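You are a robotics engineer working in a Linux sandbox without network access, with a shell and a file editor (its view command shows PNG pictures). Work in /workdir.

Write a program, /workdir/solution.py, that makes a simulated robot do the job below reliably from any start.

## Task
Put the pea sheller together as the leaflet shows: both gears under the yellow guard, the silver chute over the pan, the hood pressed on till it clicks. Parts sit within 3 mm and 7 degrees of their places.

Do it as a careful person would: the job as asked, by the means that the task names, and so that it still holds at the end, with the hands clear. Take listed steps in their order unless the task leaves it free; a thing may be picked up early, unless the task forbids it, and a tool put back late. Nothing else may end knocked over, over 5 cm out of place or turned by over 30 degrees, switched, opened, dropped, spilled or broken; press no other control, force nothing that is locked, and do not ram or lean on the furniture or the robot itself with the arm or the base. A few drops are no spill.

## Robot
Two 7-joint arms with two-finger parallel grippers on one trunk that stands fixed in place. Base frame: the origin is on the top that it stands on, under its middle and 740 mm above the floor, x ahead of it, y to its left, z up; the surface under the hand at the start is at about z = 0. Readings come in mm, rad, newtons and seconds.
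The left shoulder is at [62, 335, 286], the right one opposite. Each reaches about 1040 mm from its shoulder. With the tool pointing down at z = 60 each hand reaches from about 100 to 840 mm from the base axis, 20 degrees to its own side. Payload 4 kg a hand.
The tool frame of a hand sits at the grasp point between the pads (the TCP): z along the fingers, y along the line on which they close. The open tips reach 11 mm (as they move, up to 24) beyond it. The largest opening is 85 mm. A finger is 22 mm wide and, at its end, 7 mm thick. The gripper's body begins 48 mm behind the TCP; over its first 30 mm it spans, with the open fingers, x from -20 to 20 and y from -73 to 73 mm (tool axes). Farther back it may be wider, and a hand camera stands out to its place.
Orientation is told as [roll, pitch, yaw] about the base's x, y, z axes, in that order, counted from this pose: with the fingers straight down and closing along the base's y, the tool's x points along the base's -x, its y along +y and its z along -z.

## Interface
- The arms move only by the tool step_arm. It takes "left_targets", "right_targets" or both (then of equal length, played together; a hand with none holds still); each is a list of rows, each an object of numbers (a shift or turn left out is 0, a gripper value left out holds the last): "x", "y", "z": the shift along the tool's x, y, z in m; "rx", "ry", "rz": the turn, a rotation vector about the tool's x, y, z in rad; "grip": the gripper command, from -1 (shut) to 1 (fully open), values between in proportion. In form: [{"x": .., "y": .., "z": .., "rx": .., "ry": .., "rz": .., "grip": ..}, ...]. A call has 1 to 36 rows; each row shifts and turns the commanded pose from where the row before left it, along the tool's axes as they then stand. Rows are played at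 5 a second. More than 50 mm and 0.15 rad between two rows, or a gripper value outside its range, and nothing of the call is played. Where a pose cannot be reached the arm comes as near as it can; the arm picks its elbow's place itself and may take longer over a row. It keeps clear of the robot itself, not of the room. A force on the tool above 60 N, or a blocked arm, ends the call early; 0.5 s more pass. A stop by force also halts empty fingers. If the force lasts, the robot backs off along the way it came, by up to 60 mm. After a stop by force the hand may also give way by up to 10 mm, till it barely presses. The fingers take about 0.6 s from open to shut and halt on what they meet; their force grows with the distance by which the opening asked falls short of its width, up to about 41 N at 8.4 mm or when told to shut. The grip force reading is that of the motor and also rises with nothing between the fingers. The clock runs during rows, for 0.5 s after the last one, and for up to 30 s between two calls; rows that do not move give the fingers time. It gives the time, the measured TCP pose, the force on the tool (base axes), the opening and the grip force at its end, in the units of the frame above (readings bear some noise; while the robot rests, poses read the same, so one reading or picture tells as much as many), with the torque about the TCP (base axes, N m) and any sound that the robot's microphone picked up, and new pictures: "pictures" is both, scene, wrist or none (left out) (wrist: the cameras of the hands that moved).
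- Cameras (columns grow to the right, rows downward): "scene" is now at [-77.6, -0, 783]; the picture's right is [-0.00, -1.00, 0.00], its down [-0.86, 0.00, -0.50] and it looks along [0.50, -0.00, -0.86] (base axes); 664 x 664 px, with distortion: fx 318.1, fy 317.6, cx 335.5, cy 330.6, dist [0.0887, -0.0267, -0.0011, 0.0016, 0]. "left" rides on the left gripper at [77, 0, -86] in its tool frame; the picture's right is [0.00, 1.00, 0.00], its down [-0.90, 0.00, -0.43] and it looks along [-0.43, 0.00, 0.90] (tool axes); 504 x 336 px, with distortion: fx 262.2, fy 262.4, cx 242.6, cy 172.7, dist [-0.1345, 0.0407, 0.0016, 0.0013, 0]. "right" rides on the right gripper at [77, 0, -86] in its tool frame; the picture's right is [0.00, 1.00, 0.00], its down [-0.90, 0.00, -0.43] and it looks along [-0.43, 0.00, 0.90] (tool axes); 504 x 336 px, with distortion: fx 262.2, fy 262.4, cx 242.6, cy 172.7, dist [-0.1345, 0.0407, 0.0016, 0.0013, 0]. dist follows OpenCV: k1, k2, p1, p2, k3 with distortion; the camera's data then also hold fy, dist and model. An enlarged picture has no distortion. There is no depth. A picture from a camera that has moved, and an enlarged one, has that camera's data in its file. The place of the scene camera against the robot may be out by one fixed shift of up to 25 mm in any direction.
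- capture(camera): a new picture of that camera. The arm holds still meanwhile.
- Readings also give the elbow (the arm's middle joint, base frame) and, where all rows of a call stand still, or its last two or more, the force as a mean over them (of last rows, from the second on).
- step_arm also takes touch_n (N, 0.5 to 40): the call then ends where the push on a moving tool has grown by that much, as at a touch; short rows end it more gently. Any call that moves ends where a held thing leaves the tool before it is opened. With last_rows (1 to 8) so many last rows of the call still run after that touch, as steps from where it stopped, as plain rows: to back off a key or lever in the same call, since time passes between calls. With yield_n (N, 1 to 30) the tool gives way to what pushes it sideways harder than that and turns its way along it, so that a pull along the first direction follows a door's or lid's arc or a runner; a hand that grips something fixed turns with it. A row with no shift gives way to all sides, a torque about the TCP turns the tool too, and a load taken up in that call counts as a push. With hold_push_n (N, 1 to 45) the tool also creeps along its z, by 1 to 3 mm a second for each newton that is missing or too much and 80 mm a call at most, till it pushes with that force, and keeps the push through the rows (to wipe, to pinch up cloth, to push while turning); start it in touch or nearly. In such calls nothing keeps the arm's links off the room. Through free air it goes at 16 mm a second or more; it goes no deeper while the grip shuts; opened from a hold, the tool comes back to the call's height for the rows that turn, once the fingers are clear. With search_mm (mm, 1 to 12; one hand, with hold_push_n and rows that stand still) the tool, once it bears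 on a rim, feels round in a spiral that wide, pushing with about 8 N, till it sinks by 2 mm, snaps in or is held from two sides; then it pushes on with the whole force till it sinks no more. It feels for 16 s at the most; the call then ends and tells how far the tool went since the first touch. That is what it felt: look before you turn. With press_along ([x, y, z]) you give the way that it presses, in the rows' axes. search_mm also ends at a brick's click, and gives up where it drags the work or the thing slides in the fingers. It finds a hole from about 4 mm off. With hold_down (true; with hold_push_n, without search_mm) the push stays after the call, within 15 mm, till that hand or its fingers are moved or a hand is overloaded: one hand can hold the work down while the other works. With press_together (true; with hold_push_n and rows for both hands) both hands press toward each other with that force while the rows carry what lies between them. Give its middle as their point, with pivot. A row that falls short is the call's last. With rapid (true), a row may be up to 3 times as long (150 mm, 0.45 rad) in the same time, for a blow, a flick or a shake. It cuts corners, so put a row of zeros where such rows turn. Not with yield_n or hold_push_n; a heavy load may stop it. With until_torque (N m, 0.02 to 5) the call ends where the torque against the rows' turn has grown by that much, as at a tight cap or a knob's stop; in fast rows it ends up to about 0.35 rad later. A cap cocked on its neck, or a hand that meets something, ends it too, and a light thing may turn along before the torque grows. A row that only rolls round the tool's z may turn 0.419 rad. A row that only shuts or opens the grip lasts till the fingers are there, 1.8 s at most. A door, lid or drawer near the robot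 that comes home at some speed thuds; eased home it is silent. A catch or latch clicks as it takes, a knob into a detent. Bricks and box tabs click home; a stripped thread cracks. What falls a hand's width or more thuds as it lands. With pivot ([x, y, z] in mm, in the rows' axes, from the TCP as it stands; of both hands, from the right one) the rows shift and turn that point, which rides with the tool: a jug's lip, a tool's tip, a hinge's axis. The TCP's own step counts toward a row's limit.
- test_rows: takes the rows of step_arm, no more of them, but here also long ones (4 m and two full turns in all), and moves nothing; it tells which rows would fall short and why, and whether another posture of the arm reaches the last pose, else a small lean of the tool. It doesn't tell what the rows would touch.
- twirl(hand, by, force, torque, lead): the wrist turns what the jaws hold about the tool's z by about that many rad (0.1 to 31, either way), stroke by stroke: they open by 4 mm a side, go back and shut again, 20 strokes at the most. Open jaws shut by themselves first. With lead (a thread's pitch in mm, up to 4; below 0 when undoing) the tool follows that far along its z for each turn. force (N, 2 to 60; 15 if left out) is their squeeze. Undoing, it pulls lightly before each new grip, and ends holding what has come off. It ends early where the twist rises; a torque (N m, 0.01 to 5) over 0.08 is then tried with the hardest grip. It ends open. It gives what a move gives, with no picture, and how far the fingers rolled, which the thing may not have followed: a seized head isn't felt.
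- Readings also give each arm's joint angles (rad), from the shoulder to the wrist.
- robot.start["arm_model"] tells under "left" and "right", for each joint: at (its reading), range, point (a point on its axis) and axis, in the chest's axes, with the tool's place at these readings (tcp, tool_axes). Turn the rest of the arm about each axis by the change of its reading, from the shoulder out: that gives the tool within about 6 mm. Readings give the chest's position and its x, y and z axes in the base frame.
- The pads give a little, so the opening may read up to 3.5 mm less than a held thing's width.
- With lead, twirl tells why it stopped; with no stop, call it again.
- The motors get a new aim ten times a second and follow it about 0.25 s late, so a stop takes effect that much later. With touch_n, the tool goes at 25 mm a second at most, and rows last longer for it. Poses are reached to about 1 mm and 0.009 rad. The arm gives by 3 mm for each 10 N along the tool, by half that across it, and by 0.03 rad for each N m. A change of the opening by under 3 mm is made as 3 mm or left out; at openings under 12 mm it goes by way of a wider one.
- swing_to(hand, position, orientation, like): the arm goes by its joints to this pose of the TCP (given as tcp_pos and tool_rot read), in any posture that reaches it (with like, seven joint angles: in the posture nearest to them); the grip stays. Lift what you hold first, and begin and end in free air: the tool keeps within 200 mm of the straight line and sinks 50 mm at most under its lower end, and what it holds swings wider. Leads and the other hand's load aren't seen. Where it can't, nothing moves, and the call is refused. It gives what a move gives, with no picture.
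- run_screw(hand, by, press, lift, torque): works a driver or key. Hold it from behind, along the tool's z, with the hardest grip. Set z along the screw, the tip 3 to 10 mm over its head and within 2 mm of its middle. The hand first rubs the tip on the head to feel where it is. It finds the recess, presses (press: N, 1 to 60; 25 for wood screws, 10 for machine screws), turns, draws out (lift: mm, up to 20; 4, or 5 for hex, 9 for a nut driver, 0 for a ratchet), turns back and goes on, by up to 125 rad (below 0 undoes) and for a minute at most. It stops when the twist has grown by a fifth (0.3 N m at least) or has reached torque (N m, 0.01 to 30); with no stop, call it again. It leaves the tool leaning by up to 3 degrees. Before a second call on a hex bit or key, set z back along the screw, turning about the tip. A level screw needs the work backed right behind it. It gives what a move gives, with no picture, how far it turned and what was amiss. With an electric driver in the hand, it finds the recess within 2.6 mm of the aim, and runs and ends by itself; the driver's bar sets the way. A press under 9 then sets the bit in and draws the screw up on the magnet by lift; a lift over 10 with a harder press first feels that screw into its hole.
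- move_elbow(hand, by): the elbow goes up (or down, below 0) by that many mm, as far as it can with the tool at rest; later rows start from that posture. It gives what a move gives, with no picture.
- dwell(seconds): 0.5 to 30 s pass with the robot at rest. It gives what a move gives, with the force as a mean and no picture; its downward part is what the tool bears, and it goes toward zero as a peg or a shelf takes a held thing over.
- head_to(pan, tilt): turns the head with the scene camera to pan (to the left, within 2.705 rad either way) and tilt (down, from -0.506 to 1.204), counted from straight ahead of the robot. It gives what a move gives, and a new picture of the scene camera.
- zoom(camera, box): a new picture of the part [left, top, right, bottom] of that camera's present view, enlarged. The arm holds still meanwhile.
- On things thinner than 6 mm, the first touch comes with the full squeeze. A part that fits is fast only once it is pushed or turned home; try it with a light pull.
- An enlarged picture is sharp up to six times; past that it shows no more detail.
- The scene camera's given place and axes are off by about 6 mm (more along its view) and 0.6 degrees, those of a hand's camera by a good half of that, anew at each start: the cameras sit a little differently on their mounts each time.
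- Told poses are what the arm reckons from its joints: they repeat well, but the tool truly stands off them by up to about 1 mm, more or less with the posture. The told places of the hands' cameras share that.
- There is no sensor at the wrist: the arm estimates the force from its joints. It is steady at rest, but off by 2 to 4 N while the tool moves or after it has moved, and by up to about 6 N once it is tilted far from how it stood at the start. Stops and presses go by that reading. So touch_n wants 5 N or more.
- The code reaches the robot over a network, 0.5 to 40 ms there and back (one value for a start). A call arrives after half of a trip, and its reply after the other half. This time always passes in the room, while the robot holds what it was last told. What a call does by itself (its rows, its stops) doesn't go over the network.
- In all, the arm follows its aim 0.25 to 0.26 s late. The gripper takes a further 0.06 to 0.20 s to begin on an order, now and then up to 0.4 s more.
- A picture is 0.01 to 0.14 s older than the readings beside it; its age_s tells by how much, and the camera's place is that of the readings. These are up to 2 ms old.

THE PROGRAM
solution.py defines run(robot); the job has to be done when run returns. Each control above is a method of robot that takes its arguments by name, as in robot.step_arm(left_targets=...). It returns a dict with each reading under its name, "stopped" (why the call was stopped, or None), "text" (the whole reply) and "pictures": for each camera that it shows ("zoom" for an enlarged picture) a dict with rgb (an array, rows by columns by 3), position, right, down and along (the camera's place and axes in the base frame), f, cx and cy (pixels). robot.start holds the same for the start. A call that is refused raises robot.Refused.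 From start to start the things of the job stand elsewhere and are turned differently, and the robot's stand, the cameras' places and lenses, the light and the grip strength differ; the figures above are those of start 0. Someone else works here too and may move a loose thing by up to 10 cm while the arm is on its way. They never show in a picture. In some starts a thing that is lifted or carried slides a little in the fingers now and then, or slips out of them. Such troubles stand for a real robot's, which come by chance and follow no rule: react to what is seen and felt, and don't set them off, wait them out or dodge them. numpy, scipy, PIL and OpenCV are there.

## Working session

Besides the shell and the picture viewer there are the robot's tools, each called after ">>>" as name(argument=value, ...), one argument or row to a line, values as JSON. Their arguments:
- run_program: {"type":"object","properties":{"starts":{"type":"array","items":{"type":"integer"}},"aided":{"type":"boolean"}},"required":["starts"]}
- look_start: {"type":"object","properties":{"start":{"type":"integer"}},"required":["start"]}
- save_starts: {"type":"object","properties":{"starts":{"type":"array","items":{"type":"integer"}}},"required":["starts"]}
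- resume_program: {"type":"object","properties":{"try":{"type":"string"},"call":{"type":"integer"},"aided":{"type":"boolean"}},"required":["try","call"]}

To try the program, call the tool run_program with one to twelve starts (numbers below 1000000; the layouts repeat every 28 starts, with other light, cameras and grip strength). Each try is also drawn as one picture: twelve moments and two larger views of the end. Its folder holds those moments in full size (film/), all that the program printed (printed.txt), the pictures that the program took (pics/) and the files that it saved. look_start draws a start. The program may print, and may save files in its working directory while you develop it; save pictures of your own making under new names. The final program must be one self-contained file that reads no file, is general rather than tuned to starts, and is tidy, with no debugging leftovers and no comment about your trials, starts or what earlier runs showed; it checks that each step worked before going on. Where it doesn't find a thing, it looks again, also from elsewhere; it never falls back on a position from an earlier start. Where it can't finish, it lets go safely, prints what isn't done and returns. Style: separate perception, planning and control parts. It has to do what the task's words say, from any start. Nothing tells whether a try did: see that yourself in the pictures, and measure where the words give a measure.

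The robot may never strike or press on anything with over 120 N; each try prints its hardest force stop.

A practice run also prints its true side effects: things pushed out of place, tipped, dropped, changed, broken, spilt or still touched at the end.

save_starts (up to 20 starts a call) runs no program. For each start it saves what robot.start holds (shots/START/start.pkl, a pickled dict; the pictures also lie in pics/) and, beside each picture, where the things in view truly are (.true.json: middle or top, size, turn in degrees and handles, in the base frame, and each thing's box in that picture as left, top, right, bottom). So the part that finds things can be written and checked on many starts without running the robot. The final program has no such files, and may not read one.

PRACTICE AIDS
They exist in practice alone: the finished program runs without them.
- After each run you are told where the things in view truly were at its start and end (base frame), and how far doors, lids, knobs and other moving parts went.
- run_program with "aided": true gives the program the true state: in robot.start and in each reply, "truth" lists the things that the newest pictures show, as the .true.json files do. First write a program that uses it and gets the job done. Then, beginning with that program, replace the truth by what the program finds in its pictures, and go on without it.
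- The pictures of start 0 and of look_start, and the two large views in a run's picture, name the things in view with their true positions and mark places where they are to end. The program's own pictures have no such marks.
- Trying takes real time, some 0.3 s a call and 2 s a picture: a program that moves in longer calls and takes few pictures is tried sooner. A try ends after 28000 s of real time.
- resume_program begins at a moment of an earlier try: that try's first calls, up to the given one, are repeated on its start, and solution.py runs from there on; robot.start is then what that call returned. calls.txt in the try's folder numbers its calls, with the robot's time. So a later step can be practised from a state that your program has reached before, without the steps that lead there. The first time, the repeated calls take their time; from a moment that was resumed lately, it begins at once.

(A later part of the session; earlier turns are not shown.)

>>> run_program(
  starts=[236,237,238,239,240,241,242,243,244,245,246,247],
)

```text
start 236: the program ran to its end; ended at 593 s after 344 calls; force stops 0; side effects: none; picture: runs/030_start236/film.png
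truly, at the start (base frame, mm): pea pan middle [584.0, -292.0, 17.0], turned 24.0 degrees; bronze bearing middle [569.0, -207.0, 7.0], turned -171.0 degrees; bronze bearing middle [406.0, 167.0, 7.0], turned -62.0 degrees; nylon bearing middle [310.0, 170.0, 13.0], turned 88.0 degrees; nylon bearing middle [185.0, 45.0, 13.0], turned -87.0 degrees; pressure block middle [200.0, -224.0, 10.0], turned 102.0 degrees; pressure block middle [534.0, 145.0, 10.0], turned -12.0 degrees; crank roller middle [836.0, -207.0, 11.0], turned 20.0 degrees; plain roller middle [958.0, 14.0, 13.0], turned 108.0 degrees; feed chute middle [56.0, -142.0, 23.0], turned 42.0 degrees; hull chute middle [394.0, -244.0, 18.0], turned 143.0 degrees; gear guard middle [523.0, 83.0, 38.0], turned 5.0 degrees; roller hood middle [710.0, 129.0, 16.0], turned -28.0 degrees
truly, at the end (base frame, mm): pea pan middle [490.0, -98.0, 35.0], turned 0.0 degrees; bronze bearing middle [444.0, -30.0, 93.0], turned -180.0 degrees; bronze bearing middle [536.0, -30.0, 93.0], turned 0.0 degrees; nylon bearing middle [536.0, -30.0, 113.0], turned 0.0 degrees; pressure block middle [444.0, -30.0, 137.0], turned 0.0 degrees; crank roller middle [508.0, -30.0, 74.0], turned 0.0 degrees; plain roller middle [482.0, -29.0, 126.0], turned 0.0 degrees; feed chute middle [490.0, -85.0, 107.0], turned 0.0 degrees; hull chute middle [491.0, 25.0, 102.0], turned 0.0 degrees; gear guard middle [419.0, -30.0, 110.0], turned 0.0 degrees; roller hood middle [490.0, -30.0, 154.0], turned 0.0 degrees

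start 237: the program ran to its end; ended at 473 s after 293 calls; force stops 0; side effects: none; picture: runs/030_start237/film.png
truly, at the start (base frame, mm): pea pan middle [488.0, -283.0, 17.0], turned -7.0 degrees; bronze bearing middle [48.0, -98.0, 7.0], turned -29.0 degrees; bronze bearing middle [536.0, -193.0, 7.0], turned -155.0 degrees; nylon bearing middle [284.0, -197.0, 13.0], turned 60.0 degrees; nylon bearing middle [157.0, 111.0, 13.0], turned 63.0 degrees; pressure block middle [191.0, 50.0, 10.0], turned 41.0 degrees; pressure block middle [396.0, 76.0, 10.0], turned -70.0 degrees; crank roller middle [778.0, -226.0, 11.0], turned 24.0 degrees; plain roller middle [720.0, 89.0, 13.0], turned -153.0 degrees; feed chute middle [182.0, -276.0, 23.0], turned -1.0 degrees; hull chute middle [444.0, 155.0, 18.0], turned -12.0 degrees; gear guard middle [373.0, -240.0, 38.0], turned -34.0 degrees; roller hood middle [863.0, 22.0, 16.0], turned 139.0 degrees; roller rest middle [690.0, -10.0, 14.0], turned 0.0 degrees
truly, at the end (base frame, mm): pea pan middle [440.0, -97.0, 35.0], turned 0.0 degrees; bronze bearing middle [486.0, -30.0, 93.0], turned 180.0 degrees; nylon bearing middle [486.0, -30.0, 113.0], turned 0.0 degrees; pressure block middle [486.0, -30.0, 137.0], turned 0.0 degrees; crank roller middle [458.0, -30.0, 74.0], turned 0.0 degrees; plain roller middle [431.0, -30.0, 126.0], turned 0.0 degrees; feed chute middle [440.0, -85.0, 107.0], turned 0.0 degrees; hull chute middle [440.0, 25.0, 102.0], turned 0.0 degrees; gear guard middle [368.0, -30.0, 110.0], turned 0.0 degrees; roller hood middle [440.0, -30.0, 154.0], turned -180.0 degrees

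start 238: the program ran to its end; ended at 496 s after 295 calls; force stops 0; side effects: none; picture: runs/030_start238/film.png
truly, at the start (base frame, mm): pea pan middle [495.0, -285.0, 17.0], turned -179.0 degrees; bronze bearing middle [370.0, -236.0, 7.0], turned 89.0 degrees; bronze bearing middle [525.0, 98.0, 7.0], turned -129.0 degrees; nylon bearing middle [392.0, 120.0, 13.0], turned -59.0 degrees; nylon bearing middle [435.0, -206.0, 13.0], turned -46.0 degrees; pressure block middle [116.0, 9.0, 10.0], turned 83.0 degrees; pressure block middle [348.0, 73.0, 10.0], turned 81.0 degrees; crank roller middle [818.0, -189.0, 11.0], turned 34.0 degrees; plain roller middle [756.0, 130.0, 13.0], turned -8.0 degrees; feed chute middle [273.0, -20.0, 23.0], turned -175.0 degrees; hull chute middle [251.0, -190.0, 18.0], turned 113.0 degrees; gear guard middle [298.0, 129.0, 38.0], turned -68.0 degrees; roller hood middle [868.0, 26.0, 16.0], turned 88.0 degrees; leaflet middle [733.0, 262.0, 133.0], turned 0.0 degrees
truly, at the end (base frame, mm): pea pan middle [490.0, -98.0, 35.0], turned 180.0 degrees; bronze bearing middle [444.0, -30.0, 93.0], turned 0.0 degrees; bronze bearing middle [536.0, -30.0, 93.0], turned 180.0 degrees; nylon bearing middle [536.0, -30.0, 113.0], turned 0.0 degrees; nylon bearing middle [444.0, -30.0, 113.0], turned 0.0 degrees; pressure block middle [536.0, -30.0, 137.0], turned 0.0 degrees; crank roller middle [507.0, -30.0, 74.0], turned 0.0 degrees; plain roller middle [483.0, -30.0, 126.0], turned 0.0 degrees; feed chute middle [490.0, -85.0, 107.0], turned 0.0 degrees; hull chute middle [489.0, 25.0, 102.0], turned 0.0 degrees; gear guard middle [419.0, -30.0, 110.0], turned 0.0 degrees; roller hood middle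 [490.0, -30.0, 154.0], turned 180.0 degrees

start 239: the program ran to its end; ended at 570 s after 356 calls; force stops 0; side effects: none; picture: runs/030_start239/film.png
truly, at the start (base frame, mm): pea pan middle [689.0, -196.0, 17.0], turned -180.0 degrees; bronze bearing middle [311.0, -68.0, 7.0], turned 27.0 degrees; bronze bearing middle [288.0, -145.0, 7.0], turned -154.0 degrees; nylon bearing middle [599.0, -195.0, 13.0], turned -38.0 degrees; nylon bearing middle [411.0, 192.0, 13.0], turned 145.0 degrees; pressure block middle [477.0, 95.0, 10.0], turned 96.0 degrees; pressure block middle [261.0, -27.0, 10.0], turned -119.0 degrees; crank roller middle [856.0, -134.0, 11.0], turned -13.0 degrees; plain roller middle [777.0, 30.0, 13.0], turned -177.0 degrees; feed chute middle [270.0, 259.0, 23.0], turned 155.0 degrees; hull chute middle [184.0, 122.0, 18.0], turned -69.0 degrees; gear guard middle [392.0, -247.0, 38.0], turned -175.0 degrees; roller hood middle [930.0, -24.0, 16.0], turned 5.0 degrees; leaflet middle [719.0, 251.0, 133.0], turned 5.0 degrees
truly, at the end (base frame, mm): pea pan middle [491.0, -97.0, 35.0], turned 180.0 degrees; bronze bearing middle [444.0, -29.0, 93.0], turned 0.0 degrees; bronze bearing middle [536.0, -30.0, 93.0], turned -180.0 degrees; nylon bearing middle [536.0, -30.0, 113.0], turned 0.0 degrees; nylon bearing middle [444.0, -30.0, 113.0], turned 180.0 degrees; pressure block middle [536.0, -29.0, 137.0], turned 180.0 degrees; pressure block middle [444.0, -30.0, 137.0], turned 180.0 degrees; crank roller middle [507.0, -30.0, 74.0], turned 0.0 degrees; plain roller middle [482.0, -29.0, 126.0], turned 0.0 degrees; feed chute middle [490.0, -85.0, 107.0], turned 0.0 degrees; hull chute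 middle [490.0, 25.0, 102.0], turned 0.0 degrees; gear guard middle [418.0, -29.0, 110.0], turned 0.0 degrees; roller hood middle [490.0, -30.0, 154.0], turned 0.0 degrees

start 240: the program ran to its end; ended at 547 s after 341 calls; force stops 0; side effects: none; picture: runs/030_start240/film.png
truly, at the start (base frame, mm): pea pan middle [674.0, -106.0, 17.0], turned 4.0 degrees; bronze bearing middle [260.0, -67.0, 7.0], turned 83.0 degrees; bronze bearing middle [454.0, -250.0, 7.0], turned 176.0 degrees; nylon bearing middle [365.0, 86.0, 13.0], turned -94.0 degrees; nylon bearing middle [116.0, 1.0, 13.0], turned 178.0 degrees; pressure block middle [588.0, 127.0, 10.0], turned 133.0 degrees; pressure block middle [174.0, 144.0, 10.0], turned -100.0 degrees; crank roller middle [866.0, -182.0, 11.0], turned -10.0 degrees; plain roller middle [899.0, 8.0, 13.0], turned -48.0 degrees; feed chute middle [106.0, -150.0, 23.0], turned 43.0 degrees; hull chute middle [279.0, -244.0, 18.0], turned 172.0 degrees; gear guard middle [255.0, 9.0, 38.0], turned 170.0 degrees; roller hood middle [686.0, 95.0, 16.0], turned -166.0 degrees
truly, at the end (base frame, mm): pea pan middle [490.0, -97.0, 35.0], turned 0.0 degrees; bronze bearing middle [536.0, -30.0, 93.0], turned -180.0 degrees; bronze bearing middle [444.0, -30.0, 93.0], turned 180.0 degrees; nylon bearing middle [444.0, -29.0, 113.0], turned -180.0 degrees; pressure block middle [536.0, -30.0, 137.0], turned 180.0 degrees; crank roller middle [508.0, -30.0, 74.0], turned 0.0 degrees; plain roller middle [482.0, -29.0, 126.0], turned 0.0 degrees; feed chute middle [491.0, -85.0, 107.0], turned 0.0 degrees; hull chute middle [491.0, 25.0, 102.0], turned 0.0 degrees; gear guard middle [419.0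, -29.0, 110.0], turned 0.0 degrees; roller hood middle [490.0, -30.0, 154.0], turned -180.0 degrees

start 241: the program ran to its end; ended at 492 s after 305 calls; force stops 0; side effects: none; picture: runs/030_start241/film.png
truly, at the start (base frame, mm): pea pan middle [845.0, 114.0, 17.0], turned -168.0 degrees; bronze bearing middle [463.0, 123.0, 7.0], turned -66.0 degrees; bronze bearing middle [348.0, -336.0, 7.0], turned 148.0 degrees; nylon bearing middle [351.0, -228.0, 13.0], turned 95.0 degrees; nylon bearing middle [183.0, 45.0, 13.0], turned 118.0 degrees; pressure block middle [567.0, -242.0, 10.0], turned -84.0 degrees; pressure block middle [449.0, -245.0, 10.0], turned -43.0 degrees; crank roller middle [867.0, -151.0, 11.0], turned -27.0 degrees; plain roller middle [691.0, -171.0, 13.0], turned 76.0 degrees; feed chute middle [56.0, -137.0, 23.0], turned 37.0 degrees; hull chute middle [221.0, -44.0, 18.0], turned 5.0 degrees; gear guard middle [398.0, 122.0, 38.0], turned -167.0 degrees; roller hood middle [691.0, 97.0, 16.0], turned 46.0 degrees
truly, at the end (base frame, mm): pea pan middle [491.0, -98.0, 35.0], turned -180.0 degrees; bronze bearing middle [444.0, -30.0, 93.0], turned 0.0 degrees; bronze bearing middle [536.0, -30.0, 93.0], turned -180.0 degrees; nylon bearing middle [444.0, -30.0, 113.0], turned -180.0 degrees; nylon bearing middle [536.0, -30.0, 113.0], turned -180.0 degrees; pressure block middle [536.0, -30.0, 137.0], turned 0.0 degrees; pressure block middle [444.0, -30.0, 137.0], turned -1.0 degrees; crank roller middle [507.0, -30.0, 74.0], turned 0.0 degrees; plain roller middle [482.0, -30.0, 126.0], turned 0.0 degrees; feed chute middle [490.0, -85.0, 107.0], turned 0.0 degrees; hull chute middle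 [489.0, 25.0, 102.0], turned 0.0 degrees; gear guard middle [419.0, -30.0, 110.0], turned 0.0 degrees; roller hood middle [490.0, -30.0, 154.0], turned 0.0 degrees

start 242: the program ran to its end; ended at 605 s after 382 calls; force stops 0; side effects: none; picture: runs/030_start242/film.png
truly, at the start (base frame, mm): pea pan middle [511.0, 105.0, 17.0], turned 60.0 degrees; bronze bearing middle [263.0, 34.0, 7.0], turned -41.0 degrees; bronze bearing middle [390.0, 240.0, 7.0], turned 140.0 degrees; nylon bearing middle [421.0, 132.0, 13.0], turned -145.0 degrees; nylon bearing middle [349.0, -55.0, 13.0], turned -157.0 degrees; pressure block middle [153.0, 83.0, 10.0], turned 140.0 degrees; pressure block middle [372.0, 83.0, 10.0], turned -159.0 degrees; crank roller middle [751.0, -153.0, 11.0], turned -34.0 degrees; plain roller middle [919.0, -24.0, 13.0], turned -158.0 degrees; feed chute middle [230.0, -312.0, 23.0], turned 73.0 degrees; hull chute middle [189.0, -55.0, 18.0], turned -11.0 degrees; gear guard middle [239.0, 150.0, 38.0], turned 120.0 degrees; roller hood middle [778.0, 90.0, 16.0], turned -90.0 degrees
truly, at the end (base frame, mm): pea pan middle [491.0, -97.0, 35.0], turned 0.0 degrees; bronze bearing middle [536.0, -30.0, 93.0], turned 0.0 degrees; bronze bearing middle [444.0, -30.0, 93.0], turned 180.0 degrees; nylon bearing middle [444.0, -30.0, 113.0], turned -180.0 degrees; nylon bearing middle [536.0, -30.0, 113.0], turned -180.0 degrees; pressure block middle [444.0, -30.0, 137.0], turned -180.0 degrees; crank roller middle [507.0, -30.0, 74.0], turned 0.0 degrees; plain roller middle [481.0, -30.0, 126.0], turned 0.0 degrees; feed chute middle [489.0, -85.0, 107.0], turned 0.0 degrees; hull chute middle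 [491.0, 25.0, 102.0], turned 0.0 degrees; gear guard middle [418.0, -30.0, 110.0], turned 0.0 degrees; roller hood middle [490.0, -30.0, 154.0], turned 0.0 degrees

start 243: the program ran to its end; ended at 570 s after 350 calls; force stops 0; side effects: none; picture: runs/030_start243/film.png
truly, at the start (base frame, mm): pea pan middle [639.0, -235.0, 17.0], turned -88.0 degrees; bronze bearing middle [271.0, -180.0, 7.0], turned 177.0 degrees; bronze bearing middle [325.0, -192.0, 7.0], turned 23.0 degrees; nylon bearing middle [301.0, 44.0, 13.0], turned 83.0 degrees; nylon bearing middle [154.0, -203.0, 13.0], turned 0.0 degrees; pressure block middle [130.0, -289.0, 10.0], turned 39.0 degrees; pressure block middle [483.0, 109.0, 10.0], turned -109.0 degrees; crank roller middle [851.0, -145.0, 11.0], turned 9.0 degrees; plain roller middle [824.0, 37.0, 13.0], turned -162.0 degrees; feed chute middle [99.0, 80.0, 23.0], turned 83.0 degrees; hull chute middle [275.0, -41.0, 18.0], turned -87.0 degrees; gear guard middle [175.0, 37.0, 38.0], turned 167.0 degrees; roller hood middle [656.0, 99.0, 16.0], turned 2.0 degrees
truly, at the end (base frame, mm): pea pan middle [491.0, -98.0, 35.0], turned 0.0 degrees; bronze bearing middle [536.0, -30.0, 93.0], turned -180.0 degrees; bronze bearing middle [444.0, -29.0, 93.0], turned 0.0 degrees; nylon bearing middle [444.0, -30.0, 113.0], turned 0.0 degrees; pressure block middle [444.0, -29.0, 137.0], turned -180.0 degrees; crank roller middle [507.0, -30.0, 74.0], turned 0.0 degrees; plain roller middle [481.0, -30.0, 126.0], turned 0.0 degrees; feed chute middle [491.0, -85.0, 107.0], turned 0.0 degrees; hull chute middle [490.0, 25.0, 102.0], turned 0.0 degrees; gear guard middle [419.0, -30.0, 110.0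], turned 0.0 degrees; roller hood middle [490.0, -30.0, 154.0], turned 0.0 degrees

start 244: the program ran to its end; ended at 546 s after 341 calls; force stops 0; side effects: none; picture: runs/030_start244/film.png
truly, at the start (base frame, mm): pea pan middle [457.0, -77.0, 17.0], turned -113.0 degrees; bronze bearing middle [27.0, 206.0, 7.0], turned 60.0 degrees; bronze bearing middle [254.0, 109.0, 7.0], turned 123.0 degrees; nylon bearing middle [106.0, -209.0, 13.0], turned -35.0 degrees; nylon bearing middle [135.0, 164.0, 13.0], turned -47.0 degrees; pressure block middle [276.0, 334.0, 10.0], turned 101.0 degrees; pressure block middle [109.0, 35.0, 10.0], turned -83.0 degrees; crank roller middle [178.0, -404.0, 11.0], turned -94.0 degrees; plain roller middle [71.0, -118.0, 13.0], turned 38.0 degrees; feed chute middle [299.0, 218.0, 23.0], turned -22.0 degrees; hull chute middle [453.0, 60.0, 18.0], turned -129.0 degrees; gear guard middle [489.0, 196.0, 38.0], turned -39.0 degrees; roller hood middle [386.0, -349.0, 16.0], turned 125.0 degrees; leaflet middle [568.0, -384.0, 133.0], turned -87.0 degrees; roller rest middle [290.0, -340.0, 14.0], turned -90.0 degrees
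truly, at the end (base frame, mm): pea pan middle [201.0, -90.0, 35.0], turned -90.0 degrees; bronze bearing middle [270.0, -44.0, 93.0], turned 90.0 degrees; nylon bearing middle [270.0, -44.0, 113.0], turned -90.0 degrees; pressure block middle [270.0, -136.0, 137.0], turned 90.0 degrees; crank roller middle [270.0, -107.0, 74.0], turned -90.0 degrees; plain roller middle [270.0, -82.0, 126.0], turned -90.0 degrees; feed chute middle [215.0, -89.0, 107.0], turned -90.0 degrees; hull chute middle [325.0, -90.0, 102.0], turned -90.0 degrees; gear guard middle [270.0, -18.0, 110.0], turned -90.0 degrees; roller hood middle [270.0, -90.0, 154.0], turned 90.0 degrees

start 245: the program ran to its end; ended at 547 s after 328 calls; force stops 0; side effects: none; picture: runs/030_start245/film.png
truly, at the start (base frame, mm): pea pan middle [794.0, 137.0, 17.0], turned 92.0 degrees; bronze bearing middle [315.0, -99.0, 7.0], turned -116.0 degrees; bronze bearing middle [554.0, -262.0, 7.0], turned 69.0 degrees; nylon bearing middle [495.0, -239.0, 13.0], turned -46.0 degrees; nylon bearing middle [453.0, 82.0, 13.0], turned 177.0 degrees; pressure block middle [436.0, 187.0, 10.0], turned 166.0 degrees; pressure block middle [77.0, -53.0, 10.0], turned 158.0 degrees; crank roller middle [765.0, -188.0, 11.0], turned 8.0 degrees; plain roller middle [579.0, 76.0, 13.0], turned 151.0 degrees; feed chute middle [171.0, -171.0, 23.0], turned 125.0 degrees; hull chute middle [338.0, -202.0, 18.0], turned 167.0 degrees; gear guard middle [291.0, 15.0, 38.0], turned 78.0 degrees; roller hood middle [973.0, 58.0, 16.0], turned -56.0 degrees
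truly, at the end (base frame, mm): pea pan middle [490.0, -97.0, 35.0], turned 0.0 degrees; bronze bearing middle [444.0, -30.0, 93.0], turned -180.0 degrees; bronze bearing middle [536.0, -30.0, 93.0], turned 0.0 degrees; nylon bearing middle [444.0, -30.0, 113.0], turned 0.0 degrees; nylon bearing middle [536.0, -30.0, 113.0], turned -180.0 degrees; pressure block middle [444.0, -30.0, 137.0], turned -180.0 degrees; crank roller middle [508.0, -30.0, 74.0], turned 0.0 degrees; plain roller middle [482.0, -30.0, 126.0], turned 0.0 degrees; feed chute middle [490.0, -85.0, 107.0], turned 0.0 degrees; hull chute middle [491.0, 25.0, 102.0], turned 0.0 degrees; gear guard middle [419.0, -30.0, 110.0], turned 0.0 degrees; roller hood middle [490.0, -30.0, 154.0], turned 0.0 degrees

start 246: the program ran to its end; ended at 479 s after 313 calls; force stops 0; side effects: none; picture: runs/030_start246/film.png
truly, at the start (base frame, mm): pea pan middle [429.0, -244.0, 17.0], turned 15.0 degrees; bronze bearing middle [310.0, 48.0, 7.0], turned 53.0 degrees; bronze bearing middle [296.0, 246.0, 7.0], turned 150.0 degrees; nylon bearing middle [310.0, -23.0, 13.0], turned 154.0 degrees; nylon bearing middle [254.0, 80.0, 13.0], turned -31.0 degrees; pressure block middle [453.0, 128.0, 10.0], turned -171.0 degrees; pressure block middle [368.0, 158.0, 10.0], turned -13.0 degrees; crank roller middle [758.0, -133.0, 11.0], turned -1.0 degrees; plain roller middle [605.0, -221.0, 13.0], turned 82.0 degrees; feed chute middle [188.0, -87.0, 23.0], turned 26.0 degrees; hull chute middle [249.0, -274.0, 18.0], turned -152.0 degrees; gear guard middle [92.0, -55.0, 38.0], turned 175.0 degrees; roller hood middle [867.0, 94.0, 16.0], turned -152.0 degrees
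truly, at the end (base frame, mm): pea pan middle [490.0, -97.0, 35.0], turned 0.0 degrees; bronze bearing middle [444.0, -30.0, 93.0], turned 0.0 degrees; bronze bearing middle [536.0, -30.0, 93.0], turned 180.0 degrees; nylon bearing middle [536.0, -30.0, 113.0], turned 180.0 degrees; nylon bearing middle [444.0, -30.0, 113.0], turned 0.0 degrees; pressure block middle [536.0, -30.0, 137.0], turned 180.0 degrees; pressure block middle [444.0, -30.0, 137.0], turned 0.0 degrees; crank roller middle [507.0, -30.0, 74.0], turned 0.0 degrees; plain roller middle [482.0, -31.0, 126.0], turned 0.0 degrees; feed chute middle [490.0, -85.0, 107.0], turned 0.0 degrees; hull chute middle [490.0, 25.0, 102.0], turned 0.0 degrees; gear guard middle [419.0, -30.0, 110.0], turned 0.0 degrees; roller hood middle [490.0, -30.0, 154.0], turned 180.0 degrees

start 247: the program ran to its end; ended at 546 s after 318 calls; force stops 0; side effects: none; picture: runs/030_start247/film.png
truly, at the start (base frame, mm): pea pan middle [629.0, -206.0, 17.0], turned -86.0 degrees; bronze bearing middle [276.0, -50.0, 7.0], turned -144.0 degrees; bronze bearing middle [260.0, 80.0, 7.0], turned -143.0 degrees; nylon bearing middle [174.0, -91.0, 13.0], turned 78.0 degrees; nylon bearing middle [445.0, 216.0, 13.0], turned 151.0 degrees; pressure block middle [411.0, -216.0, 10.0], turned 139.0 degrees; pressure block middle [368.0, 195.0, 10.0], turned 47.0 degrees; crank roller middle [840.0, -151.0, 11.0], turned -3.0 degrees; plain roller middle [498.0, 138.0, 13.0], turned -161.0 degrees; feed chute middle [314.0, -251.0, 23.0], turned -148.0 degrees; hull chute middle [119.0, 10.0, 18.0], turned -72.0 degrees; gear guard middle [129.0, -247.0, 38.0], turned -87.0 degrees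; roller hood middle [847.0, 87.0, 16.0], turned -165.0 degrees
truly, at the end (base frame, mm): pea pan middle [491.0, -99.0, 35.0], turned 0.0 degrees; bronze bearing middle [444.0, -29.0, 93.0], turned 180.0 degrees; bronze bearing middle [536.0, -30.0, 93.0], turned -180.0 degrees; nylon bearing middle [444.0, -30.0, 113.0], turned -180.0 degrees; pressure block middle [444.0, -29.0, 137.0], turned 180.0 degrees; pressure block middle [536.0, -30.0, 137.0], turned 0.0 degrees; crank roller middle [506.0, -30.0, 74.0], turned 0.0 degrees; plain roller middle [482.0, -30.0, 126.0], turned 0.0 degrees; feed chute middle [491.0, -85.0, 107.0], turned 0.0 degrees; hull chute middle [490.0, 25.0, 102.0], turned 0.0 degrees; gear guard middle [418.0, -30.0, 110.0], turned 0.0 degrees; roller hood middle [490.0, -30.0, 154.0], turned -180.0 degrees
```

```bash
cd /workdir; python dev/sum.py 030 short | cut -c1-400
```

```text
236: cra:r22* pla:r55*p1 gea:l22* DONE cpu 115 sim592.6
237: DONE cpu 73 sim473.3
238: probe@223 hoo:l33p1 DONE cpu 69 sim495.6
239: [fingers did not close on pea pan.]@54 cra:r22* pla:l22* hoo:r44* DONE cpu 80 sim570.5
240: cra:r22* nyl:r0*p1 pla:l44* DONE cpu 69 sim547.2
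241: pea:l33p2 cra:r33* probe@238 DONE cpu 71 sim491.7
242: pla:r44* [hull chute slipped]@241 [haul hull c 4 0.31 0.55 at [ 0. 9. 104.] ]@265 [home pea 0.86/0.59 1.1 0.02]@265 hul:l22* [hull chute slipped]@288 probe@328 hoo:l22s0.4 DONE cpu 113 sim605.0
243: cra:r22* pla:r33* pre:l22*p1 way_out@248 DONE cpu 77 sim569.6
244: [fingers did not close on pea pan.]@54 cra:l44*s0.2 probe@327 DONE cpu 79 sim546.2
245: [fingers did not close on hull chute.]@217 hoo:r66*p1 probe@312 DONE cpu 84 sim546.8
246: [fingers did not close on crank roller.]@111 hoo:l33s0.2 DONE cpu 64 sim479.3
247: cra:r22* probe@269 DONE cpu 75 sim546.3
```

View /workdir/runs/030_start242/film.png

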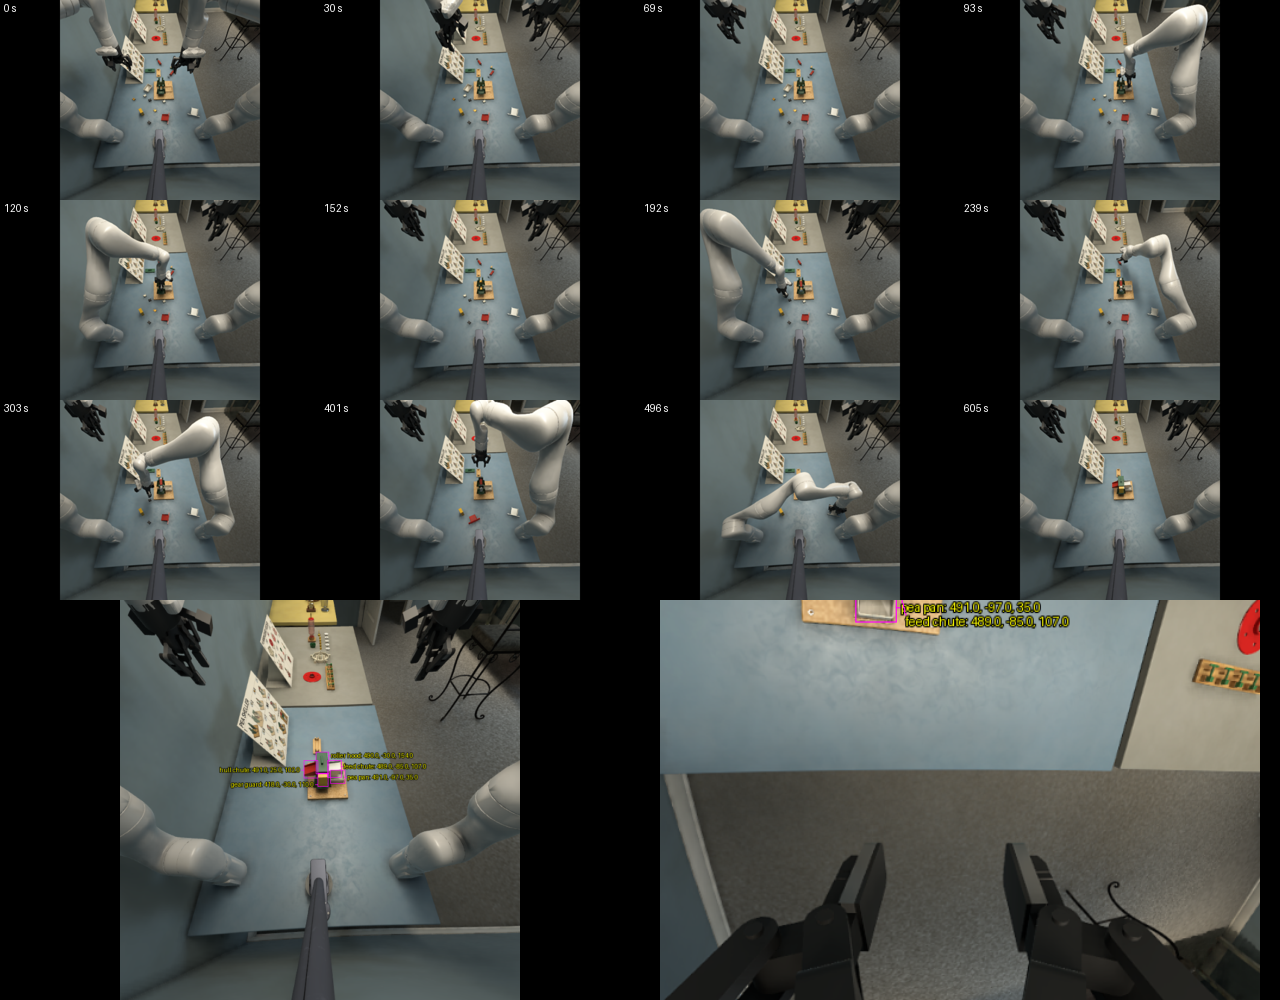

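```bash
cd /workdir; for s in 239 244 245 246; do echo == $s; grep -h -B7 -A22 "did not close" runs/030_start$s/log.txt | grep -E "locate_afresh|did not|pick .*(left|right)|feel|discover m" | cut -c1-170; done
```

```text
== 239
  73.2 #48     locate_afresh pea pan 0.94 shown 1.00 at [ 690.03 -196.36   16.95]  moved 0.9 turned 0
  73.2 #49  pick right pea pan final=True pinch 0 lean 0 skew 0.0 open 79
  78.3 #51     feel True off [-0.14 -0.47 -0.71] F [-1.4  0.  -0.2]
  82.7 #54  PRINT Setback: the fingers did not close on the pea pan.
  87.8 #61     discover missing {}
  87.8 #61     discover missing {} pea pan [ 714. -116.   17.] ;
  94.7 #64     locate_afresh pea pan 0.93 shown 1.00 at [ 714.   -115.42   16.95]  moved 0.7 turned 0
  94.7 #65  pick right pea pan final=True pinch 0 lean 0 skew 0.0 open 79
 100.0 #67     feel True off [-0.3  -0.41 -0.31] F [-1.9 -0.9  0.4]
 110.6 #74     feel True off [0.67 0.23 1.92] F [-1.3 -1.1  4.1]
== 244
  80.8 #48     locate_afresh pea pan 0.96 shown 1.00 at [457.25 -76.37  16.95]  moved 2.9 turned 0
  80.8 #49  pick left pea pan final=True pinch 0 lean 0 skew 0.0 open 79
  85.5 #51     feel True off [ 0.45  0.27 -0.21] F [ 1.6  0.  -0.3]
  89.9 #54  PRINT Setback: the fingers did not close on the pea pan.
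  95.4 #61     discover missing {}
  95.4 #61     discover missing {} pea pan [ 529. -119.   17.] ;
 104.5 #65     locate_afresh pea pan 0.96 shown 1.00 at [ 527.75 -121.77   16.95]  moved 3.6 turned 0
 113.4 #70     locate_afresh pea pan 0.85 shown 1.00 at [ 526.76 -121.23   16.95]  moved 1.1 turned 0
 113.4 #71  pick left pea pan final=True pinch 0 lean 0 skew 0.0 open 79
 118.6 #73     feel True off [ 0.02  0.2  -0.31] F [-0.5  0.3 -1. ]
== 245
 331.4 #211    locate_afresh hull chute 0.95 shown 1.00 at [ 337.56 -202.44   17.75]  moved 0.7 turned 0
 331.4 #212 pick right hull chute final=True pinch 0 lean 0 skew 0.0 open 78
 336.2 #214    feel True off [-0.44 -0.07 -0.53] F [-0.5  0.6  1.8]
 340.4 #217 PRINT Setback: the fingers did not close on the hull chute.
 344.9 #224    discover missing {}
 344.9 #224    discover missing {} hull chute [ 292. -240.   18.] ;
 353.1 #228    locate_afresh hull chute 0.88 shown 1.00 at [ 291.57 -239.91   17.75]  moved 0.4 turned 0
 353.1 #229 pick left hull chute final=True pinch 0 lean 0 skew 0.0 open 78
 358.1 #231    feel True off [-0.03 -0.39 -0.33] F [ 0.3 -1.8  1.5]
 374.9 #238    feel True off [ 0.8  -0.8   0.97] F [-2.8  0.5  3.5]
== 246
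 157.3 #105    locate_afresh crank roller 0.82 shown 0.82 at [ 758.29 -133.55   10.85]  moved 0.3 turned 0
 157.3 #106 pick right crank roller final=True pinch 0 lean 12 skew 0.0 open 48
 162.1 #108    feel True off [-0.09 -0.13 -0.86] F [-0.4 -2.9  0.2]
 166.5 #111 PRINT Setback: the fingers did not close on the crank roller.
 172.5 #118    discover missing {}
 172.5 #118    discover missing {} crank roller [ 765. -214.   11.] ;
 181.1 #121    locate_afresh crank roller 0.81 shown 0.83 at [ 765.59 -213.18   10.85]  moved 0.7 turned 0
 181.1 #122 pick right crank roller final=True pinch 0 lean 12 skew 0.0 open 48
 186.1 #124    feel True off [ 0.19  0.16 -0.36] F [-0.8 -2.   0.6]
 199.7 #131    feel True off [ 0.47 -0.52  1.93] F [-1.5 -1.4  3.5]
```

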